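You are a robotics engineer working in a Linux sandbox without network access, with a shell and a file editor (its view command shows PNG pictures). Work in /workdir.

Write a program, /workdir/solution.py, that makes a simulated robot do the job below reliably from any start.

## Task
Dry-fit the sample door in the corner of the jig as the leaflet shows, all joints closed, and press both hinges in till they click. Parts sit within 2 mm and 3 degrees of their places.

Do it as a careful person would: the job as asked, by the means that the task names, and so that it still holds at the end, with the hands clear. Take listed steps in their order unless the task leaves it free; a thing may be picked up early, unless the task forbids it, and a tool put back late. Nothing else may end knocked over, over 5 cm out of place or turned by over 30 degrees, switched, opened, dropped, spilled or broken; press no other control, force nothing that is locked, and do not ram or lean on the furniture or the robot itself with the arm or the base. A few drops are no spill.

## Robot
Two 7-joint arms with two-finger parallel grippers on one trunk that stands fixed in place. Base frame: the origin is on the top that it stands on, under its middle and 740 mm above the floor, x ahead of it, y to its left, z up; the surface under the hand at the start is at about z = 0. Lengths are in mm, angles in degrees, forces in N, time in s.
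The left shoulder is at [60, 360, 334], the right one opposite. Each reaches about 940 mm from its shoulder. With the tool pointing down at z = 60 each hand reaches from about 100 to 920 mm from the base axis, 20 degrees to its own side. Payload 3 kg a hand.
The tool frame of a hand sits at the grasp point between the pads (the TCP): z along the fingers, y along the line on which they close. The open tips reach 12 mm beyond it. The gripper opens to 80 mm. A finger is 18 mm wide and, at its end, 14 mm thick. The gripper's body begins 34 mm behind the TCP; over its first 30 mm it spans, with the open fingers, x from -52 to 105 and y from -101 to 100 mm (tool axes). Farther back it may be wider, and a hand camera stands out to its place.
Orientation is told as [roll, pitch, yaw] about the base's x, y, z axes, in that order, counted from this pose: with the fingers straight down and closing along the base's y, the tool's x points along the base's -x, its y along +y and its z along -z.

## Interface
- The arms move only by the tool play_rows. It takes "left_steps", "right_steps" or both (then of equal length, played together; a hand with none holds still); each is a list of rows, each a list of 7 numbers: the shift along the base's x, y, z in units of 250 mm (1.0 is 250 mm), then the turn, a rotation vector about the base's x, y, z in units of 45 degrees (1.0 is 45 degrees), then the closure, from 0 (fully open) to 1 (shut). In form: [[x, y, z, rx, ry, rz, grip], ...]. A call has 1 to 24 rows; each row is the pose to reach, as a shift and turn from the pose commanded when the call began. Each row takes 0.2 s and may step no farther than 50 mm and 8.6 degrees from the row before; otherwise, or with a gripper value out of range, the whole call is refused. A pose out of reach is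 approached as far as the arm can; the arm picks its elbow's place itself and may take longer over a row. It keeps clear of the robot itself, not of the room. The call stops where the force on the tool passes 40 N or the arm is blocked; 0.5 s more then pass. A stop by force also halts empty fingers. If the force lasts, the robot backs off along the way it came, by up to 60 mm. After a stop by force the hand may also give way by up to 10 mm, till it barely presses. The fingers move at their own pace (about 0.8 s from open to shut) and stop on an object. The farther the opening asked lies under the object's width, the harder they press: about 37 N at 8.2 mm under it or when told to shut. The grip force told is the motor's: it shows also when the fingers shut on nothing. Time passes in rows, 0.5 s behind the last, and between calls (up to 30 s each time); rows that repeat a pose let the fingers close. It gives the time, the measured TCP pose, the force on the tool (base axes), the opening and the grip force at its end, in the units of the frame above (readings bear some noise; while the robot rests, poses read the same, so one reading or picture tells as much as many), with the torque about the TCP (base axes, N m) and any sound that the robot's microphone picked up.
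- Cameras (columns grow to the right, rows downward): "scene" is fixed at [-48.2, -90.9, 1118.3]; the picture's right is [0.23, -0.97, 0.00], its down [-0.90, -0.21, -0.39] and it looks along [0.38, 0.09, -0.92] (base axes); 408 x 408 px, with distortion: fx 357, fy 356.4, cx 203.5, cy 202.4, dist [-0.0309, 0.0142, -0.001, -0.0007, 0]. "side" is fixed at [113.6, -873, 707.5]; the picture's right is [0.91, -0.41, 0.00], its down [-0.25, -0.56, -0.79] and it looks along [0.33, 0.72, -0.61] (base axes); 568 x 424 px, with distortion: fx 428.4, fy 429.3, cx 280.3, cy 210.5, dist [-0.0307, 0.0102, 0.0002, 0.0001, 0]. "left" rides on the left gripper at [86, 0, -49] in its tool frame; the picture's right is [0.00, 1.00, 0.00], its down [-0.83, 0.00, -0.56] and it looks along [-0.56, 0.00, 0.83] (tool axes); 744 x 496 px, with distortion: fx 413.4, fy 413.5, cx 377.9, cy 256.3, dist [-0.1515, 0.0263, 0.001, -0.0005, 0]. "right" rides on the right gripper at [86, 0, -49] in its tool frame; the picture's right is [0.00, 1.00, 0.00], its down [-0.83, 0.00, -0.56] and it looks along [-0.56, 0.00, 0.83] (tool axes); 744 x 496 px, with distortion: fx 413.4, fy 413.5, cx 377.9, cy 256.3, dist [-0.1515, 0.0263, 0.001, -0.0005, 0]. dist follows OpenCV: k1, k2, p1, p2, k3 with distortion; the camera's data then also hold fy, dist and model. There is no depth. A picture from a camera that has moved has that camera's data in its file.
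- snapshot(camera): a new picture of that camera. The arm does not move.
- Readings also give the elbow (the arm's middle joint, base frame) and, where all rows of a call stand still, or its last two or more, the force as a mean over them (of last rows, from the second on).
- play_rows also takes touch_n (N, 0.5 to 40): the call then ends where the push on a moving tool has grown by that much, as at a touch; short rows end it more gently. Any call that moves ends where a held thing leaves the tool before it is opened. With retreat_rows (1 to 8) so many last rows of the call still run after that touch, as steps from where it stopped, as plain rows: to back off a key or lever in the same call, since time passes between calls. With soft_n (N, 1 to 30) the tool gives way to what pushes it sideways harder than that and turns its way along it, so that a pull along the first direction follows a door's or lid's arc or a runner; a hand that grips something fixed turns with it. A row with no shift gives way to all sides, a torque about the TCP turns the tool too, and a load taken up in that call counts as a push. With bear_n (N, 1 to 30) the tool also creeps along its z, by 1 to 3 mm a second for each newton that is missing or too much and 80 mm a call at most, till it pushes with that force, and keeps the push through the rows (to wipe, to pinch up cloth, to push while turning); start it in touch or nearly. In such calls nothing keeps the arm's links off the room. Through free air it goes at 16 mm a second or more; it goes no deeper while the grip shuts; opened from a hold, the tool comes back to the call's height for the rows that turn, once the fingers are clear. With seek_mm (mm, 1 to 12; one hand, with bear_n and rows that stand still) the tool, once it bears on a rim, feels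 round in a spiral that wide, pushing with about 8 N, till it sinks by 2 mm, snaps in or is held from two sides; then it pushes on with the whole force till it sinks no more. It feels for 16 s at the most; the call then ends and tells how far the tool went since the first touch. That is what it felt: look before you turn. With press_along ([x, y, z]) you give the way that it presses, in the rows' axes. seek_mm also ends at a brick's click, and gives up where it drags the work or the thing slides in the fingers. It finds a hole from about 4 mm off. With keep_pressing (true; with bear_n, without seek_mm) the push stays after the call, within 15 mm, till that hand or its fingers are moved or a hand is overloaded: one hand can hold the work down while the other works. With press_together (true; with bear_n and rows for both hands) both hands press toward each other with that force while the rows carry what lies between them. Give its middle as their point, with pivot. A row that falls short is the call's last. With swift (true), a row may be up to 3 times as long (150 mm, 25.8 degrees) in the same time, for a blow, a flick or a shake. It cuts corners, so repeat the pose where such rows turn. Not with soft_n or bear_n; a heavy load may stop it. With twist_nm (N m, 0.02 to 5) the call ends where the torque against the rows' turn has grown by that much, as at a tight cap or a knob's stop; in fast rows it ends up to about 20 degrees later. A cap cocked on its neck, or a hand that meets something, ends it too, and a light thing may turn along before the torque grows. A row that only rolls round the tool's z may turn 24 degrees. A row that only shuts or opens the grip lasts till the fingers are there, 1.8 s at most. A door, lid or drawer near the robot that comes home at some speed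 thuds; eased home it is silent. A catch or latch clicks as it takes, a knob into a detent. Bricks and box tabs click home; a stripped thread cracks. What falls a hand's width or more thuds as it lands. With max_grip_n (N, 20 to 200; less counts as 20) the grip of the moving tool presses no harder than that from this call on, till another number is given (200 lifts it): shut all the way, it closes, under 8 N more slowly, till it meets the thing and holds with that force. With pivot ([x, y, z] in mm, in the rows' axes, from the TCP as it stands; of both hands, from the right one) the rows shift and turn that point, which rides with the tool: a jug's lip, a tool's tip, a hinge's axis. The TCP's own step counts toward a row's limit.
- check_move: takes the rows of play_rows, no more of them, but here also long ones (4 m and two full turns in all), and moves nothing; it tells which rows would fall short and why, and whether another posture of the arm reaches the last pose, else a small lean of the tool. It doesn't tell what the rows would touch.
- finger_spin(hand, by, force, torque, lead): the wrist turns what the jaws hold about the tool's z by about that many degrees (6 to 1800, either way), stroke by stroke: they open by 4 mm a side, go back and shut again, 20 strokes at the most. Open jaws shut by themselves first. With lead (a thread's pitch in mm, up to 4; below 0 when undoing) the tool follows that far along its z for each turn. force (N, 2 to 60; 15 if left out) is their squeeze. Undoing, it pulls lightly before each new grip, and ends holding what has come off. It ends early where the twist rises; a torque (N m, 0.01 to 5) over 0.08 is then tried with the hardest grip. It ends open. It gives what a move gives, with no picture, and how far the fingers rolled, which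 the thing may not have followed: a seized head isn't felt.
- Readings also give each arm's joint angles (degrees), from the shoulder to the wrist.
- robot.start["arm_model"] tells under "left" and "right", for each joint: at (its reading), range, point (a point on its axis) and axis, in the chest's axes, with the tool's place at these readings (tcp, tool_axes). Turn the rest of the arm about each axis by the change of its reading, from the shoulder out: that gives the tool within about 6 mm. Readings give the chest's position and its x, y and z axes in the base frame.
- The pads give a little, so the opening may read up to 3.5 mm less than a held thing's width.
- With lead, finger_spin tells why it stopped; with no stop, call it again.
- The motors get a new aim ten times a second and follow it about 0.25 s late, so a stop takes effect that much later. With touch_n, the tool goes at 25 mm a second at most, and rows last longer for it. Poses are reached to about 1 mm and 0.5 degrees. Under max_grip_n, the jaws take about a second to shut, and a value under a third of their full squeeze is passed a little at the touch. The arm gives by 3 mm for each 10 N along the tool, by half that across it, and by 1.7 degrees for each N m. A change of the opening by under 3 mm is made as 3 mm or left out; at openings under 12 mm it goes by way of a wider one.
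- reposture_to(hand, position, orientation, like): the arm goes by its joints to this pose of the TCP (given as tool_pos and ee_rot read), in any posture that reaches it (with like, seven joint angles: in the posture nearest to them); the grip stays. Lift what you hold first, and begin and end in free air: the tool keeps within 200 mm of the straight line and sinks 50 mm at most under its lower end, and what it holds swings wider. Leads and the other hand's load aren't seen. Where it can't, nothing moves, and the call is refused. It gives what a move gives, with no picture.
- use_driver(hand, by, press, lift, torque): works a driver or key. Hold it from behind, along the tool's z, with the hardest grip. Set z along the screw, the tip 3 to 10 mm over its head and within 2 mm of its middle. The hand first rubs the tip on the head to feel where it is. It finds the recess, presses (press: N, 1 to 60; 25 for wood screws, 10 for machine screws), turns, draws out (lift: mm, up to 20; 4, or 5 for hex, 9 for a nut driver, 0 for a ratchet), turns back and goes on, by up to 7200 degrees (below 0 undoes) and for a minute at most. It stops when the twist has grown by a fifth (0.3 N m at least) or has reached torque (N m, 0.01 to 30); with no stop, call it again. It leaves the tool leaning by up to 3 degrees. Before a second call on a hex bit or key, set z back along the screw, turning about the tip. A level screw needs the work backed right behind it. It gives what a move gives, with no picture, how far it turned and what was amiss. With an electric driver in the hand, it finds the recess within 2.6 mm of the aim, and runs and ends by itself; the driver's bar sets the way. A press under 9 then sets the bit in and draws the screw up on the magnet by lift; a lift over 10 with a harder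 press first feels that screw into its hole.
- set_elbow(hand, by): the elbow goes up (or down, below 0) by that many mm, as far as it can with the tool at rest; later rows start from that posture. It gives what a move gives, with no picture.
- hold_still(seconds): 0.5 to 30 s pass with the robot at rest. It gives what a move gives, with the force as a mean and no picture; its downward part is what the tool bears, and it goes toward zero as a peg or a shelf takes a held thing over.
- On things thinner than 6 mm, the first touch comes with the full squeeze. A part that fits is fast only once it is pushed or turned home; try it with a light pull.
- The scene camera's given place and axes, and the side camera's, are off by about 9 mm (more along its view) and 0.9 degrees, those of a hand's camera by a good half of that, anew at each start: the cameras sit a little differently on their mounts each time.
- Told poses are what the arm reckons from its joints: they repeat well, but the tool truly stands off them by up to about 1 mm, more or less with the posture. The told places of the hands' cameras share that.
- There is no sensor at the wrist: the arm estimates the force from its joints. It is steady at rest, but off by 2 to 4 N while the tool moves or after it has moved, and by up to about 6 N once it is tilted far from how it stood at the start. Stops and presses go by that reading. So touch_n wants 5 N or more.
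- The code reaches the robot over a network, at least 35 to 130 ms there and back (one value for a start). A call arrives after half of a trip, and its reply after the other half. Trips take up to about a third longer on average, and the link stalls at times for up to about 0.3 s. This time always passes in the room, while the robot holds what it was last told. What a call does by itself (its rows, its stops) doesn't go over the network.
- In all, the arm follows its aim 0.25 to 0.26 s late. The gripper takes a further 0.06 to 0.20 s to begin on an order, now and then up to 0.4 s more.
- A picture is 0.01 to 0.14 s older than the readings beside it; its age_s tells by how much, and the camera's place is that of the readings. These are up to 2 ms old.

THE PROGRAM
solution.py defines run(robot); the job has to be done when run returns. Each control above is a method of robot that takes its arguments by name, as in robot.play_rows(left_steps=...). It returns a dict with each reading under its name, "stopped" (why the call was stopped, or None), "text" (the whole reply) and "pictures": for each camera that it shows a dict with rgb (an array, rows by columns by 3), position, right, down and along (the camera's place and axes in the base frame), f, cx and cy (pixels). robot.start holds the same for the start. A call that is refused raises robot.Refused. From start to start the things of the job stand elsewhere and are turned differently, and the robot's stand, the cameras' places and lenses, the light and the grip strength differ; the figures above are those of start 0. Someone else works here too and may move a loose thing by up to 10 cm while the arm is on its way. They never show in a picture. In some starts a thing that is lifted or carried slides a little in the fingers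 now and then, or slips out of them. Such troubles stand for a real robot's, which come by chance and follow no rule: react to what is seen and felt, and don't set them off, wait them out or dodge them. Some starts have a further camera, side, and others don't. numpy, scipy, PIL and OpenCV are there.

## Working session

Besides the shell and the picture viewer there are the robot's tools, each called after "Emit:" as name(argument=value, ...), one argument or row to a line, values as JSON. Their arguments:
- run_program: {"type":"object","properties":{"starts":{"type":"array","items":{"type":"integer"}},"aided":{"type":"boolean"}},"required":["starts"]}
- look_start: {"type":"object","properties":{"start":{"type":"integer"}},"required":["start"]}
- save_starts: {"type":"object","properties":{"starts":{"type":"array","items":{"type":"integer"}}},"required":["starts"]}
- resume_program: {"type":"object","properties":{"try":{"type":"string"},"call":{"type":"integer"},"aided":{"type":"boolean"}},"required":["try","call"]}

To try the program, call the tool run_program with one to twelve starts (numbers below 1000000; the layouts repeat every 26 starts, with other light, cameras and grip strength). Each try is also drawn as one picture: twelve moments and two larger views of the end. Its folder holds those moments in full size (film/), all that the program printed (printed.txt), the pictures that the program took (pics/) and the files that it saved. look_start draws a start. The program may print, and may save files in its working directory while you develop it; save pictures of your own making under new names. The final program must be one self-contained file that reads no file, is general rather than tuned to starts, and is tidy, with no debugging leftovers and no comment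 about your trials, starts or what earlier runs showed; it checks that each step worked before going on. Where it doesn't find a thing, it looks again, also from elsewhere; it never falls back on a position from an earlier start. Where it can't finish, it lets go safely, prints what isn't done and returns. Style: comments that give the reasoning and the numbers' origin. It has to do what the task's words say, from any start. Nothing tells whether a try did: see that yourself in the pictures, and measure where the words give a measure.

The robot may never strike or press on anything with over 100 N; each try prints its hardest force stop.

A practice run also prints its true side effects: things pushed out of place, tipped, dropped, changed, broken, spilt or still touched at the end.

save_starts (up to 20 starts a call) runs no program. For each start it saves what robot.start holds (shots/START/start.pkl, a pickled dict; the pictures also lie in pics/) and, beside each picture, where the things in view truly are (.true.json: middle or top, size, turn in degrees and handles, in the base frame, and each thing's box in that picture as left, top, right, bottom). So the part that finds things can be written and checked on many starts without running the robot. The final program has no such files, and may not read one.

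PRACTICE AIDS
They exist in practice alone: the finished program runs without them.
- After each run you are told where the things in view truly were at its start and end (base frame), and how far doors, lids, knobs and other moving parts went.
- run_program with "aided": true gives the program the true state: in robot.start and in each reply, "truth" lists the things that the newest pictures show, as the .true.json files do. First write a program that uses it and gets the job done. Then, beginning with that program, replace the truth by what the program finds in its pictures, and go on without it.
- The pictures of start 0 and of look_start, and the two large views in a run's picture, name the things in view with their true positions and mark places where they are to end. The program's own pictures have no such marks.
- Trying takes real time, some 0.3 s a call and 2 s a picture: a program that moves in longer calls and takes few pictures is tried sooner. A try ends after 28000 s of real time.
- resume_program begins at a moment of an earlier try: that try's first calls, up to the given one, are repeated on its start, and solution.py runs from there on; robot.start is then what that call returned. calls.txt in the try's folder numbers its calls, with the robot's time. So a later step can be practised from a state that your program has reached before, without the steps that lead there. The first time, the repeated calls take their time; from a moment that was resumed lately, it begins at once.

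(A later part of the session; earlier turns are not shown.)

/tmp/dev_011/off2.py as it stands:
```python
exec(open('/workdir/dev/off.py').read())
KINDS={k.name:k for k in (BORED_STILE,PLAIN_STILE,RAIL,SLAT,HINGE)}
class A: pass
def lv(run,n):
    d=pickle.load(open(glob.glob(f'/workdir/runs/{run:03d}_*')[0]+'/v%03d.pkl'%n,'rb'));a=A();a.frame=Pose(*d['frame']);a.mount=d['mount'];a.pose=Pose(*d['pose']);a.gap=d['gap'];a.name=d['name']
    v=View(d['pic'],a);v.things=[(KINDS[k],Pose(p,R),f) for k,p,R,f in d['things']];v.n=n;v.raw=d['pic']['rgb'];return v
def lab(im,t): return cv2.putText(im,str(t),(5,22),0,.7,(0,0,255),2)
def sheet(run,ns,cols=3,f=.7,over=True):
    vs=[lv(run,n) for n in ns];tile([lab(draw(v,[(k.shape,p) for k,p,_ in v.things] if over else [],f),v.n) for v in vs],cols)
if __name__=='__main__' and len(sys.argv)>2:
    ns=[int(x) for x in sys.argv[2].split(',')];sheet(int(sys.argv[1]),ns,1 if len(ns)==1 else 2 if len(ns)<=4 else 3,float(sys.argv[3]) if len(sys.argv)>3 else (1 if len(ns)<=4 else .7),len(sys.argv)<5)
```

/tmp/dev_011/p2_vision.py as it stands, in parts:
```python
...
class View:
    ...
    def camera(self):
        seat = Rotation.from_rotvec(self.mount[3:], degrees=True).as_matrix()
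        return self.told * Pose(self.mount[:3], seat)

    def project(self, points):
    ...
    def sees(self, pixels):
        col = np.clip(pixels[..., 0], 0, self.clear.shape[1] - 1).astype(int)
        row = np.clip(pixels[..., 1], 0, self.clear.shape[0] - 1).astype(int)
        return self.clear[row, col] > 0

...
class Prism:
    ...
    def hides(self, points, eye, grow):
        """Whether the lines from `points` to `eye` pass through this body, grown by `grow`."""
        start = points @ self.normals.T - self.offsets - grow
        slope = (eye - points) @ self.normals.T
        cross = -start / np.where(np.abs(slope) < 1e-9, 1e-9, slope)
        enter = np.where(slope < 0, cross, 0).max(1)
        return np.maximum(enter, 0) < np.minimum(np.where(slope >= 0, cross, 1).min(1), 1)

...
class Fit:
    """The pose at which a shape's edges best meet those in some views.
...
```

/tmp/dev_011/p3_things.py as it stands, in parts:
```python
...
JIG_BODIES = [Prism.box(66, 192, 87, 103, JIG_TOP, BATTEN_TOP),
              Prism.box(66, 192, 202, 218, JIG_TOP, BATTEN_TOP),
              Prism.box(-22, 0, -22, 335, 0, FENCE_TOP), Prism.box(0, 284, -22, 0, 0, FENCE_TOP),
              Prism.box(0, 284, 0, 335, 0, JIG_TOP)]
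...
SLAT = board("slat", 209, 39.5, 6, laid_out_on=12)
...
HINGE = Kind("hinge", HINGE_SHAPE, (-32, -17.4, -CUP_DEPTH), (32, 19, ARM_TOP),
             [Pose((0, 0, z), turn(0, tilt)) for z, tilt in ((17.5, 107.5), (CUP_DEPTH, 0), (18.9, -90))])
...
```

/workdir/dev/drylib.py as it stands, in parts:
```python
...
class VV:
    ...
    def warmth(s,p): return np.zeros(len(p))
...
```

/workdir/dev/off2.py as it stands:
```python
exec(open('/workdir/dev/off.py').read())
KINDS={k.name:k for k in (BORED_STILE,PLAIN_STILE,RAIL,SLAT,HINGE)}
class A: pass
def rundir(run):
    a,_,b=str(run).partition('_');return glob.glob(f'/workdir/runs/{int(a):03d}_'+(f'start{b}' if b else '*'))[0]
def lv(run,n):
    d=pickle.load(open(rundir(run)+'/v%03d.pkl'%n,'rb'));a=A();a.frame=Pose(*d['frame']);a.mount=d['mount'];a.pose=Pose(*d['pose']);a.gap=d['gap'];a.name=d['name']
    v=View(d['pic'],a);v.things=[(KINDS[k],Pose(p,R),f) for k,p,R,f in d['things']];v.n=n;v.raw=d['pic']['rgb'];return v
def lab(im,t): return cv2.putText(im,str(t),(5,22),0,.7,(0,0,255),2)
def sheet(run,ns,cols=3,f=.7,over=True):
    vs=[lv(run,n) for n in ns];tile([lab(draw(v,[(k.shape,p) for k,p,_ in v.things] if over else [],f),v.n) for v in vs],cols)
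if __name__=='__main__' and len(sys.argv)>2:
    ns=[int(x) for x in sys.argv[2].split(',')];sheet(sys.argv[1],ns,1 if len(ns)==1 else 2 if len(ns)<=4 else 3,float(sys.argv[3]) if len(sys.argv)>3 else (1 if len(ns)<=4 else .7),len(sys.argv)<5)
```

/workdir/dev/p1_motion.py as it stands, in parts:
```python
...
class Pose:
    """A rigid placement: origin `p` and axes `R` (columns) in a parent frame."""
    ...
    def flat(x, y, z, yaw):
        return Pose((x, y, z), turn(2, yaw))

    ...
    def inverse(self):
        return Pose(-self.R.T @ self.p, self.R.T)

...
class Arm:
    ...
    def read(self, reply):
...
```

```bash
cd /workdir && ls runs/015_start21/pics | grep png | tr '\n' ' '; ls runs/015_start21/film; cat runs/015_start21/calls.txt | tail -32 | head -14
```

```text
474_left.png 476_scene.png 478_scene.png 480_scene.png 481_left.png 483_scene.png 484_left.png 486_scene.png 488_scene.png 490_scene.png 492_scene.png 494_scene.png 495_left.png 497_scene.png 499_scene.png 501_scene.png 503_scene.png 505_scene.png 507_scene.png 509_scene.png 511_scene.png 513_scene.png 515_scene.png 517_scene.png 519_scene.png 521_scene.png 523_scene.png 525_scene.png 527_scene.png 529_scene.png 530_left.png 00_613s.png
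01_617s.png
02_623s.png
03_626s.png
04_631s.png
05_634s.png
06_639s.png
07_642s.png
08_646s.png
09_648s.png
10_653s.png
11_655s.png
448 632.3 s snapshot
449 634.0 s play_rows
450 634.0 s snapshot
451 635.6 s play_rows
452 635.7 s snapshot
453 637.7 s reposture_to
454 637.7 s snapshot
455 639.3 s reposture_to
456 639.4 s snapshot
457 641.0 s reposture_to
458 641.0 s snapshot
459 642.1 s reposture_to
460 642.2 s snapshot
461 643.2 s play_rows
```

```bash
cd /workdir && python3 - <<'E'
import cv2,numpy as np
ims=[cv2.resize(cv2.imread(f'runs/015_start21/pics/{n}_scene.png'),None,fx=1.5,fy=1.5,interpolation=cv2.INTER_CUBIC) for n in (505,507,509)]
f=[cv2.imread(f'runs/015_start21/film/{n}') for n in ('06_639s.png','07_642s.png')];print(f[0].shape)
W=np.hstack(ims);F=np.hstack(f);F=cv2.resize(F,None,fx=W.shape[1]/F.shape[1],fy=W.shape[1]/F.shape[1])
cv2.imwrite('/tmp/l.png',np.vstack([W,F]))
E
```

```text
(400, 640, 3)
```

View /tmp/l.png

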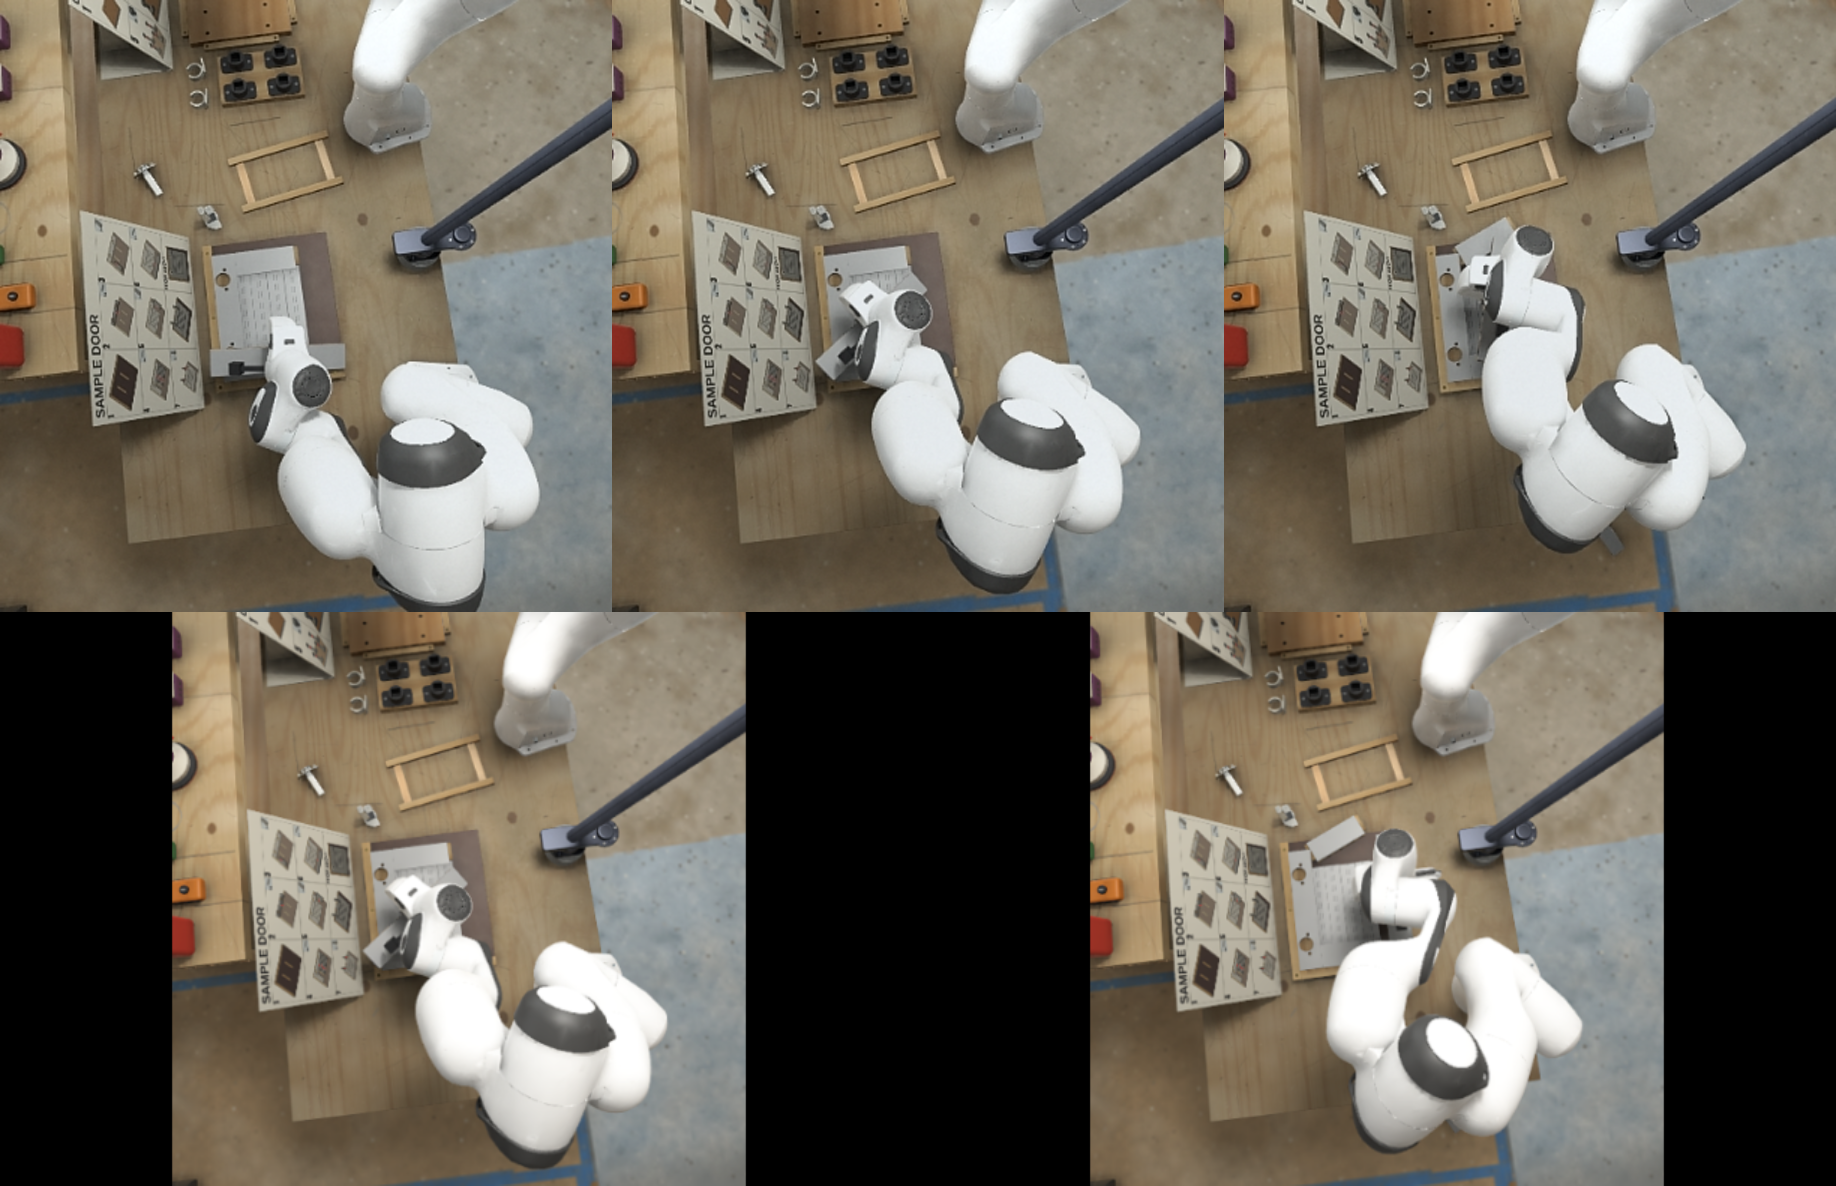

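```bash
cd /workdir && for s in 26 21 8; do echo == $s; grep -n "TROUBLE\|search" runs/013_start$s/printed.txt | grep -v "clearly seen\|on their way" | cut -c1-160; done; echo; cut -c1-175 runs/013_start23/printed.txt | grep -v "gap0" | head -150
```

```text
== 26
138:  TROUBLE the second rail could not be fitted
== 21
172:  TROUBLE the door's joints could not be closed
== 8
89:  TROUBLE the slat 1 could not be fitted

  TROUBLE no arm reaches there
  TROUBLE the right arm finds no way to [233. 203. 253.]
  TROUBLE the right arm finds no way to [233. 203. 253.]
  TROUBLE the right arm finds no way to [233. 203. 253.]
  fit find_leaflet [7] [-58.3 156.2   0. ] y90.0 t63.0 moved [-2.3  0.2  0. ] s0.53 w0.14 k1.12 
 found bored stile [167.8 -98.5  19. ] y0.7 t0.0
 found plain stile [  69.9 -188.4   19. ] y0.6 t0.0
 found rail [ 326.6 -198.2   19. ] y10.1 t0.0
 found rail [  -5.3 -291.5   19. ] y0.2 t0.0
 found slat [ 90.6 460.6  18. ] y104.9 t0.0
 found slat [225.1 498.1  18. ] y104.9 t0.0
 found slat [158.4 477.4  18. ] y106.1 t0.0
 found slat [293.1 514.9  18. ] y106.1 t0.0
 found hinge [-29.8 642.7  17.5] y16.1 t107.5
 found hinge [-137.3  479.6   17.5] y83.2 t107.5
  fit measure [13] [168.2 -98.   19. ] y0.7 t0.0 moved [-0.   0.9  0. ] s0.91 w0.00 k0.51 
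 groove bored stile [168.2 -98.9  19. ] y-179.4 t0.0
t100 bored stile offset [139.72, -251.36, -12.0] yaw 90.63  t0.0
 > lay
t126 bored stile offset [5.48, 14.36, 0.0] yaw -0.06  t0.0
 > slide [0. 0.] False
t143 bored stile offset [0.3, 0.34, 0.0] yaw -0.03  t0.0
  fit measure [18] [  -5.4 -291.5   19. ] y0.5 t0.0 moved [-0.2  0.   0. ] s0.92 w0.36 k0.47 
 groove rail [  -5.3 -291.6   19. ] y-179.8 t0.0
t152 first rail offset [-133.75, -320.08, -12.0] yaw 0.15  t0.0
 > lay
  fit anchor [20] [ 0.8 -0.2  0. ] y0.0 t0.0 moved [ 0.8 -0.2  0. ] s0.94 w0.84 k0.46 
t177 first rail offset [23.14, 11.92, 0.0] yaw 0.24  t0.0
 > slide [0. 0.] False
t195 first rail offset [-0.01, 0.07, 0.0] yaw -0.02  t0.0
t198 slat 1 offset [22.05, 307.5, -6.6] yaw 14.96  t0.0
 > lay
  fit measure [23] [ 89.3 460.5  18. ] y104.7 t0.0 moved [-1.   0.6  0. ] s0.82 w0.60 k0.58 
t227 slat 1 offset [27.13, 0.54, 0.0] yaw 0.31  t0.0
 > push 0 [0. 0.]
t249 slat 1 offset [0.71, 0.84, 0.0] yaw -0.10  t0.0
 > push 0 [-0.5  0. ]
t267 slat 1 offset [0.28, 0.86, 0.0] yaw -0.18  t0.0
 > push 1 [-0.7  0. ]
  move l t275 aim [ 68.4 272.9  43.6] d [0. 0. 0.] F [-1.4  1.8 -0.5] gap 0.0 J [-28, 15, 17, 158, -31, 9, 109] stopped in row 2 (left hand): the force on the tool passed its 
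   TEXT stopped in row 2 (left hand): the force on the tool passed its limit at 40 N (the readings are from after the stop); the commanded pose is now the measured one | left 
  TROUBLE the fingers met something on their way down
  fit anchor [27] [ 0.  -0.7  0. ] y0.1 t0.0 moved [ 0.  -0.7  0. ] s1.00 w1.00 k63.25 
t281 slat 1 offset [-0.04, 0.86, 0.0] yaw -0.21  t0.0
 > push 1 [-0.7  0. ]
  move l t287 aim [ 68.2 272.9  43.5] d [-0.   0.5  0. ] F [2.1 0.6 3.1] gap 0.0 J [-26, 15, 16, 158, -27, 9, -74] stopped in row 2 (left hand): the force on the tool changed 
  TROUBLE the fingers met something on their way down
t292 slat 1 offset [-0.29, 0.83, 0.0] yaw -0.17  t0.0
 > push 1 [-0.7  0. ]
  move l t300 aim [ 67.9 272.9  43.6] d [-0.4 -0.2  0. ] F [ 1.2  1.  -0.3] gap 0.0 J [-15, 14, 8, 159, -14, 7, 96] stopped in row 3 (left hand): the force on the tool changed
  TROUBLE the fingers met something on their way down
t305 slat 1 offset [0.19, 0.77, 0.0] yaw -0.12  t0.0
 > push 1 [-0.7  0. ]
  move l t313 aim [ 68.4 272.8  43.3] d [0.4 0.5 0. ] F [0.1 0.3 1.4] gap 0.0 J [-26, 15, 16, 158, -28, 9, -74] stopped in row 2 (left hand): the force on the tool changed by 
  TROUBLE the fingers met something on their way down
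  fit anchor [30] [ 0.  -0.8  0. ] y0.1 t0.0 moved [ 0.  -0.8  0. ] s1.00 w1.00 k63.25 
t318 slat 1 offset [-0.12, 0.81, 0.0] yaw -0.21  t0.0
 > push 1 [-0.7  0. ]
  move l t326 aim [ 68.1 272.9  43.5] d [ 0.2 -0.3  0. ] F [ 0.8 -0.1  0.4] gap 0.0 J [-17, 14, 9, 159, -16, 8, 98] stopped in row 2 (left hand): the force on the tool changed
  TROUBLE the fingers met something on their way down
t332 slat 1 offset [0.3, 0.77, 0.0] yaw -0.13  t0.0
 > push 1 [-0.7  0. ]
  move l t339 aim [ 68.5 272.8  43.5] d [ 0.1 -0.2  0. ] F [ 0.3 -0.3  2. ] gap 0.0 J [-23, 15, 13, 158, -24, 8, 103] stopped in row 2 (left hand): the force on the tool chang
  TROUBLE the fingers met something on their way down
  fit anchor [32] [ 0.  -0.5  0. ] y0.1 t0.0 moved [ 0.  -0.5  0. ] s1.00 w1.00 k63.25 
  fit measure [32] [ 68.4 153.5  24.6] y89.7 t0.0 moved [-0.1  0.3  0. ] s0.95 w0.94 k0.48 
t346 slat 1 offset [0.17, 1.08, 0.0] yaw -0.34  t0.0
 > push 1 [-0.7  0. ]
  move l t352 aim [ 68.4 273.2  43.4] d [-0.1 -0.6  0. ] F [ 2.8 -2.   6. ] gap 0.0 J [-30, 15, 18, 158, -32, 9, -70] stopped in row 3 (left hand): the force on the tool chang
  TROUBLE the fingers met something on their way down
t358 slat 1 offset [-0.37, 0.78, 0.0] yaw -0.07  t0.0
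 > push 1 [-0.7  0. ]
  move l t373 aim [ 67.8 272.7  43.4] d [-0.  -0.3  0. ] F [ 0.2 -0.4  1.3] gap 0.0 J [-23, 15, 14, 158, -23, 8, 102] stopped in row 2 (left hand): the force on the tool chang
  TROUBLE the fingers met something on their way down
t378 slat 1 offset [-0.02, 0.56, 0.0] yaw -0.29  t0.0
t382 slat 2 offset [50.06, 324.16, -6.6] yaw 16.16  t0.0
 > lay
t413 slat 2 offset [23.66, 0.74, 0.0] yaw -0.23  t0.0
 > push 0 [0. 0.]
t435 slat 2 offset [0.58, 0.51, 0.0] yaw -0.19  t0.0
t437 slat 3 offset [76.84, 345.59, -6.6] yaw 14.93  t0.0
 > lay
  fit anchor [41] [ 0.  -0.4  0. ] y0.1 t0.0 moved [ 0.  -0.4  0. ] s1.00 w1.00 k63.25 
t480 slat 3 offset [23.56, 1.45, 0.0] yaw -0.14  t0.0
 > push 0 [0. 0.]
t502 slat 3 offset [-0.08, 1.66, 0.0] yaw 0.12  t0.0
 > push 1 [0.1 0. ]
t522 slat 3 offset [-0.23, -0.01, 0.0] yaw 0.16  t0.0
t524 slat 4 offset [104.75, 362.5, -6.6] yaw 16.13  t0.0
 > lay
  fit anchor [46] [ 0.1 -0.5  0. ] y0.1 t0.0 moved [ 0.1 -0.5  0. ] s0.84 w0.82 k0.38 
  fit measure [46] [207.6 151.9  24.6] y-90.3 t0.0 moved [-0.1 -0.6  0. ] s0.93 w0.00 k0.50 
 > search
  fit anchor [48] [-0.2  0.1  0. ] y-0.0 t0.0 moved [-0.2  0.1  0. ] s0.91 w0.90 k0.38 
  fit measure [48] [208.7 154.8  18. ] y90.0 t0.0 moved [0.  0.4 0. ] s0.67 w0.00 k0.49 
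t564 slat 4 offset [19.67, 1.39, -1.45] yaw -0.37  t1.5
 > push 0 [0. 0.]
  fit anchor [49] [ 0.  -0.5  0. ] y0.1 t0.0 moved [ 0.  -0.5  0. ] s1.00 w1.00 k63.25 
t586 slat 4 offset [0.63, 0.6, 0.0] yaw -0.04  t0.0
  fit measure [51] [ 326.1 -197.3   19. ] y10.2 t0.0 moved [-0.2  1.1  0. ] s0.95 w0.60 k0.34 
 groove rail [ 326.3 -198.4   19. ] y-169.9 t0.0
t595 second rail offset [197.84, -474.92, -12.0] yaw -169.92  t0.0
 > lay
t629 second rail offset [22.33, 25.55, 0.0] yaw -0.18  t0.0
 > slide [0. 0.] False
t656 second rail offset [-0.05, 0.65, 0.0] yaw -0.07  t0.0
  fit measure [56] [  70.6 -188.    19. ] y0.7 t0.0 moved [0.7 0.4 0. ] s0.91 w0.00 k0.44 
 groove plain stile [  69.9 -188.5   19. ] y-179.4 t0.0
t664 plain stile offset [-158.6, -340.96, -12.0] yaw -89.37  t0.0
 > lay
  fit measure [57] [  69.  -189.4   19. ] y-179.5 t0.0 moved [-0.9 -1.   0. ] s0.97 w0.79 k1.12 
  TROUBLE the grip missed
  fit measure [58] [  69.  -189.4   19. ] y-179.5 t0.0 moved [0. 0. 0.] s0.00 w0.00 k63.25 
  fit measure [58] [  69.  -189.4   19. ] y-179.5 t0.0 moved [0. 0. 0.] s0.00 w0.00 k63.25 
 > search
  fit measure [61] [ 106.  -272.6   19. ] y1.6 t0.0 moved [0.5 0.3 0. ] s0.91 w0.00 k0.49 
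 groove plain stile [ 105.5 -272.8   19. ] y-178.5 t0.0
t699 plain stile offset [-123.03, -425.33, -12.0] yaw -88.48  t0.0
 > lay
  fit anchor [63] [ 0.  -0.5  0. ] y0.1 t0.0 moved [ 0.  -0.5  0. ] s0.80 w1.00 k63.25 
t733 plain stile offset [28.46, 13.39, 0.0] yaw -0.42  t0.0
 > slide [0. 0.] False
t760 plain stile offset [-0.34, 0.28, 0.0] yaw -0.04  t0.0
  fit measure [65] [128.7  28.5  31. ] y179.8 t0.0 moved [ 0.2 -0.1  0. ] s0.92 w0.89 k63.25 
  fit measure [65] [129.9  28.8  31.7] y179.4 t0.9 moved [1.3 0.4 0.7] s0.94 w0.92 k2.53 
  fit measure [65] [127.8 277.2  31. ] y-0.0 t0.0 moved [-0.7  0.   0. ] s1.00 w1.00 k63.25 
t762 CLOSED [([-0.8, 0.3], 0.1), ([0.2, -0.0], -0.2), ([-0.7, 0.7], -0.0), ([-0.4, 0.1], -0.0)]
  fit measure [66] [-29.7 642.3  17.5] y15.9 t107.5 moved [ 0.1 -0.4  0. ] s0.63 w0.58 k0.25 
  fit measure [66] [-29.7 642.2  17.1] y16.1 t107.3 moved [-0.  -0.1 -0.4] s0.62 w0.55 k1.30 
t766 hinge [-29.7 642.3  17.5] y15.9 t107.5
 > stage
  fit measure [67] [-30.8 641.8  17.5] y16.2 t107.5 moved [-1.1 -0.5  0. ] s0.71 w0.64 k0.30 
  fit measure [67] [-31.  642.1  17.3] y16.2 t108.2 moved [-0.1  0.3 -0.2] s0.68 w0.62 k0.88 
  move l t794 aim [128.5 161.   40.1] d [-0.4  0.   0. ] F [ 0.8 -0.2  1.2] gap 18.0 J [-111, 42, 63, 155, -71, 33, -72] stopped in row 5 (left hand): the force on the tool ch
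  fit anchor [68] [ 0.  -0.6  0. ] y0.1 t0.0 moved [ 0.  -0.6  0. ] s1.00 w1.00 k63.25 
  fit measure [68] [128.  207.3  41.8] y-0.4 t107.5 moved [-0.5  0.8  0. ] s0.77 w0.64 k0.18 
  fit measure [68] [128.  207.2  42.5] y-0.4 t107.8 moved [ 0.  -0.1  0.7] s0.80 w0.64 k0.77 
t803 hinge [128.  207.3  41.8] y-0.4 t107.5
 > stand_up
  fit measure [69] [128.9 207.2  41.8] y-0.3 t107.5 moved [ 1.  -0.2  0. ] s0.75 w0.53 k0.24 
  fit measure [69] [128.8 206.8  43.4] y-0.3 t107.3 moved [-0.1 -0.4  1.6] s0.72 w0.41 k1.33 
  fit anchor [70] [ 0.4 -0.   0. ] y-0.1 t0.0 moved [ 0.4 -0.   0. ] s0.75 w1.00 k63.25 
  fit measure [70] [112.8  27.5  42.5] y-175.3 t0.0 moved [2.8 2.5 0. ] s0.65 w0.00 k0.21 
  fit measure [70] [112.7  27.2  41.8] y-175.3 t1.0 moved [-0.1 -0.3 -0.7] s0.77 w0.73 k1.10 
t836 hinge [112.8  27.5  42.5] y-175.3 t0.0
 > press_in
  fit measure [71] [113.1  28.1  42.5] y-175.2 t0.0 moved [0.3 0.5 0. ] s0.78 w0.50 k0.23 
  fit measure [71] [113.1  27.8  42.5] y-175.1 t0.8 moved [ 0.1 -0.2  0. ] s0.85 w0.63 k1.07 
  fit <genexpr> [72] [22.4 62.6 58.8] y90.0 t1.3 moved [ 0.4 -0.4  0.2] s0.82 w0.50 k0.45 
  fit <genexpr> [72] [22.1 62.7 57.4] y90.1 t5.8 moved [ 0.1 -0.4  3.7] s0.68 w0.61 k0.56 
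```

```bash
cd /workdir; ls -l --time-style=full-iso runs/013_start*/calls.txt runs/014*/calls.txt runs/015*/calls.txt | awk '{print $7,$9}'; cut -c1-175 runs/013_start23/printed.txt | grep -v "gap0" | sed -n '151,200p' | grep -v "genexpr"
```

```text
00:00:00.000000000 runs/013_start21/calls.txt
00:00:00.000000000 runs/013_start23/calls.txt
00:00:00.000000000 runs/013_start26/calls.txt
00:00:00.000000000 runs/013_start8/calls.txt
00:00:00.000000000 runs/014_start21/calls.txt
00:00:00.000000000 runs/015_start21/calls.txt
  fit line_up [72] [22.3 61.4 31. ] y90.0 t0.0 moved [ 0.5 -1.4  0. ] s1.00 w1.00 k0.21 
  lineup [ 1.6 -0.6  0.1] [11.6 62.2 89.8] y0.1 t178.5
  inserted [-0.2 -0.2  2.4] l t859 aim [11.  62.2 92.3] d [ 0.4 -0.1 -0.1] F [ 1.7  0.  -0.8] gap 18.0 J [-27, 16, -2, 140, 2, 23, -31]  
  move l t863 aim [11.  62.2 84.3] d [-0.8 -0.5  6.6] F [ 2.   2.6 13.5] gap 18.0 J [-27, 16, -2, 140, 2, 23, -31]  
  move l t864 aim [11.  62.2 82.3] d [-1.1 -0.6  8.4] F [ 3.1  3.4 17.8] gap 18.0 J [-27, 17, -2, 140, 2, 23, -31]  
  HEARD snap t865 [ 5.5  2.5 21.3]
  move l t865 aim [11.  62.2 80.3] d [-1.1 -0.3  9.5] F [ 5.5  2.5 21.3] gap 18.0 J [-27, 17, -2, 140, 2, 22, -31]  
  fit measure [73] [-137.6  479.7   17.5] y82.1 t107.5 moved [-0.3  0.1  0. ] s0.68 w0.53 k0.23 
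  fit measure [73] [-137.4  479.7   18.4] y82.2 t106.7 moved [ 0.2 -0.   0.9] s0.72 w0.53 k0.99 
t876 hinge [-137.6  479.7   17.5] y82.1 t107.5
 > stage
  fit measure [74] [-137.5  479.4   17.5] y82.3 t107.5 moved [ 0.1 -0.3  0. ] s0.80 w0.78 k0.25 
  fit measure [74] [-137.6  479.3   17.3] y81.9 t108.4 moved [-0.  -0.1 -0.2] s0.85 w0.76 k0.81 
  move l t900 aim [128.5 148.8  39.2] d [-0.3 -0.   0. ] F [ 1.1  0.3 -0.5] gap 18.0 J [55, 37, -62, 155, 82, 32, -172] stopped in row 5 (left hand): the force on the tool cha
  fit anchor [75] [0. 0. 0.] y-0.0 t0.0 moved [0. 0. 0.] s1.00 w1.00 k63.25 
  fit measure [75] [128.9  98.2  41.8] y179.7 t107.5 moved [ 0.4 -0.3  0. ] s0.72 w0.62 k0.19 
  fit measure [75] [128.9  98.3  42.1] y179.8 t107.4 moved [-0.   0.1  0.3] s0.72 w0.62 k1.11 
t911 hinge [128.9  98.2  41.8] y179.7 t107.5
 > stand_up
  fit measure [76] [127.9  99.3  41.8] y179.8 t107.5 moved [-1.  1.  0.] s0.72 w0.58 k0.24 
  fit measure [76] [128.   99.4  42. ] y179.9 t106.6 moved [0.1 0.2 0.3] s0.78 w0.68 k0.95 
  fit anchor [77] [-0.4  0.   0. ] y-0.1 t0.0 moved [-0.4  0.   0. ] s1.00 w1.00 k63.25 
  fit measure [77] [109.2  25.8  42.5] y179.9 t0.0 moved [-0.8  0.8  0. ] s0.86 w0.76 k0.18 
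  fit measure [77] [109.   25.8  41.9] y180.0 t0.3 moved [-0.3  0.1 -0.6] s0.90 w0.81 k1.01 
t954 hinge [109.2  25.8  42.5] y179.9 t0.0
 > press_in
  fit measure [78] [110.7  25.2  42.5] y179.7 t0.0 moved [ 1.4 -0.5  0. ] s0.80 w0.67 k0.19 
  fit measure [78] [110.7  25.   42.3] y179.8 t0.5 moved [ 0.  -0.2 -0.2] s0.86 w0.76 k1.06 
  fit line_up [79] [ 21.9 241.2  31. ] y90.0 t0.0 moved [ 0.4 -1.6  0. ] s1.00 w1.00 k0.18 
  lineup [ 1.4 -0.6 -0.1] [ 11.3 242.2  89.6] y-0.1 t179.0
  inserted [ 0.1 -0.2  2.9] l t977 aim [ 11.  242.3  92.1] d [ 0.3 -0.2  0.4] F [ 1.3  0.9 -0.8] gap 18.0 J [-64, 16, 50, 149, -34, 22, 16]  
  move l t980 aim [ 11.  242.3  86.1] d [-1.  -0.6  4.6] F [ 5.   1.6 12.7] gap 18.0 J [-63, 17, 49, 148, -34, 23, 17]  
  move l t981 aim [ 11.  242.3  84.1] d [-1.6 -0.3  6.3] F [ 5.8  1.5 18.5] gap 18.0 J [-63, 17, 49, 148, -34, 23, 17]  
  HEARD snap t982 [ 9.   1.2 22.2]
  move l t982 aim [ 11.  242.3  82.1] d [-1.4 -0.2  7.3] F [ 9.   1.2 22.2] gap 18.0 J [-62, 17, 48, 149, -35, 22, 17]  
  fit measure [80] [128.5  28.7  31. ] y179.9 t0.0 moved [-0.2  0.2  0. ] s0.99 w0.97 k63.25 
  fit measure [80] [127.2 277.2  31. ] y0.0 t0.0 moved [-0.5 -0.   0. ] s1.00 w1.00 k63.25 
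 > slide [0. 0.]
```

```bash
cd /workdir && cat > /tmp/g.py <<'E'
import sys;sys.argv=sys.argv[:1]
exec(open('/workdir/dev/off2.py').read())
out=[]
for run in ('11','13_26','13_8','13_21','13_23'):
  for f in sorted(glob.glob(rundir(run)+'/v*.pkl')):
    v=lv(run,int(f[-7:-4]))
    for kind,pose,fitted in v.things:
        if kind in(SLAT,HINGE): continue
        for side in (-1,1):
            face=side*kind.width/2;eye=pose.inverse()(v.camera.p)
            if np.linalg.norm(eye-(0,face,0))>260 or side*(eye[1]-face)<.45*eye[2]: continue
            cov=[(Pose.flat(0,0,0,0),b) for b in JIG_BODIES[2:4]]+[(p,k.body) for k,p,_ in v.things if p is not pose]
            fit=Fit(kind.shape,pose,[v],covers=cov)
            pts=fit.pose([[(x,face,z) for x in range(-60,61,5)] for z in (-3,-10.5,-16)])
            ok=v.sees(v.project(pts)).all(0)
            for pl,b in cov:
                bk=pl.inverse();ok&=~b.hides(bk(pts[2]),bk(v.camera.p),0)
            if ok.sum()<8: continue
            u,m,l=np.median(v.warmth(pts[:,ok]),1)
            print(run,v.n,kind.name,'fitted' if fitted else '',side,'n',ok.sum(),'s%.2f'%fit.share,'slope %.2f'%(side*(eye[1]-face)/eye[2]),'%.2f %.2f %.2f -> %.2f'%(u,m,l,m-(u+l)/2))
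E
python3 /tmp/g.py
```

```text
11 21 bored stile  1 n 25 s0.99 slope 0.82 0.10 0.47 0.09 -> 0.38
11 21 plain stile  1 n 14 s1.00 slope 1.82 0.11 0.63 0.14 -> 0.51
11 22 plain stile  1 n 19 s0.99 slope 0.59 0.11 0.51 0.15 -> 0.38
11 27 plain stile  -1 n 10 s1.00 slope 1.52 0.11 0.12 0.05 -> 0.04
11 27 rail  -1 n 25 s1.00 slope 0.84 0.13 0.13 0.09 -> 0.02
11 35 rail fitted -1 n 17 s1.00 slope 0.46 0.13 0.39 0.15 -> 0.25
11 36 rail fitted -1 n 21 s1.00 slope 0.46 0.13 0.39 0.14 -> 0.26
11 40 rail fitted -1 n 13 s1.00 slope 0.46 0.12 0.39 0.15 -> 0.26
11 41 rail fitted -1 n 12 s1.00 slope 0.46 0.13 0.40 0.15 -> 0.26
11 53 rail  -1 n 25 s0.98 slope 0.89 0.12 0.48 0.11 -> 0.36
11 54 plain stile  -1 n 18 s1.00 slope 0.47 0.15 0.14 0.13 -> 0.00
11 59 plain stile  -1 n 16 s1.00 slope 0.94 0.17 0.16 0.14 -> 0.01
13_26 21 bored stile  1 n 25 s1.00 slope 0.86 0.14 0.51 0.13 -> 0.37
13_26 21 plain stile  1 n 14 s0.98 slope 1.85 0.14 0.54 0.15 -> 0.39
13_26 22 plain stile  1 n 22 s0.57 slope 0.72 0.53 0.14 0.45 -> -0.36
13_26 26 plain stile  -1 n 13 s0.96 slope 1.53 0.14 0.15 0.10 -> 0.03
13_26 26 rail  -1 n 25 s1.00 slope 0.87 0.18 0.18 0.16 -> 0.01
13_26 48 rail  -1 n 25 s0.43 slope 0.84 0.40 0.35 0.32 -> -0.01
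13_8 21 bored stile  -1 n 20 s1.00 slope 0.91 0.17 0.18 0.29 -> -0.06
13_8 22 rail  1 n 8 s1.00 slope 1.00 0.06 0.53 0.13 -> 0.43
13_8 26 rail  1 n 25 s1.00 slope 0.91 0.09 0.48 0.12 -> 0.38
13_8 27 plain stile  -1 n 9 s1.00 slope 0.46 0.18 0.19 0.30 -> -0.05
13_21 21 bored stile  -1 n 18 s1.00 slope 0.72 0.16 0.19 0.30 -> -0.04
13_21 22 rail  1 n 19 s0.94 slope 1.04 0.48 0.10 0.39 -> -0.33
13_21 26 rail  -1 n 25 s1.00 slope 0.75 0.21 0.21 0.19 -> 0.01
13_21 50 plain stile  -1 n 13 s1.00 slope 1.46 0.24 0.24 0.20 -> 0.02
13_21 50 rail  -1 n 25 s1.00 slope 0.72 0.17 0.18 0.15 -> 0.01
13_21 51 plain stile  -1 n 25 s1.00 slope 0.59 0.19 0.19 0.17 -> 0.01
13_21 55 plain stile  1 n 25 s1.00 slope 0.84 0.12 0.50 0.11 -> 0.38
13_23 13 bored stile  -1 n 25 s0.91 slope 0.84 0.14 0.15 0.16 -> 0.00
13_23 14 plain stile  1 n 25 s0.43 slope 0.50 0.27 0.36 0.29 -> 0.08
13_23 18 plain stile  -1 n 8 s0.98 slope 1.72 0.18 0.18 0.16 -> 0.01
13_23 18 rail  -1 n 25 s0.92 slope 0.86 0.16 0.16 0.15 -> 0.01
13_23 19 plain stile  -1 n 14 s1.00 slope 0.60 0.16 0.17 0.17 -> -0.00
13_23 25 rail fitted -1 n 20 s0.85 slope 0.45 0.08 0.34 0.06 -> 0.27
13_23 26 rail fitted -1 n 21 s0.85 slope 0.45 0.07 0.35 0.07 -> 0.29
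13_23 27 rail fitted -1 n 12 s0.92 slope 0.45 0.07 0.38 0.07 -> 0.31
13_23 29 rail fitted -1 n 21 s0.74 slope 0.45 0.07 0.34 0.05 -> 0.28
13_23 31 rail fitted -1 n 21 s0.93 slope 0.45 0.09 0.33 0.06 -> 0.26
13_23 51 rail  -1 n 25 s0.95 slope 0.85 0.18 0.19 0.18 -> 0.01
13_23 56 plain stile  -1 n 25 s0.91 slope 0.85 0.16 0.16 0.15 -> 0.01
13_23 61 plain stile  -1 n 25 s0.91 slope 0.85 0.18 0.17 0.17 -> 0.00
```

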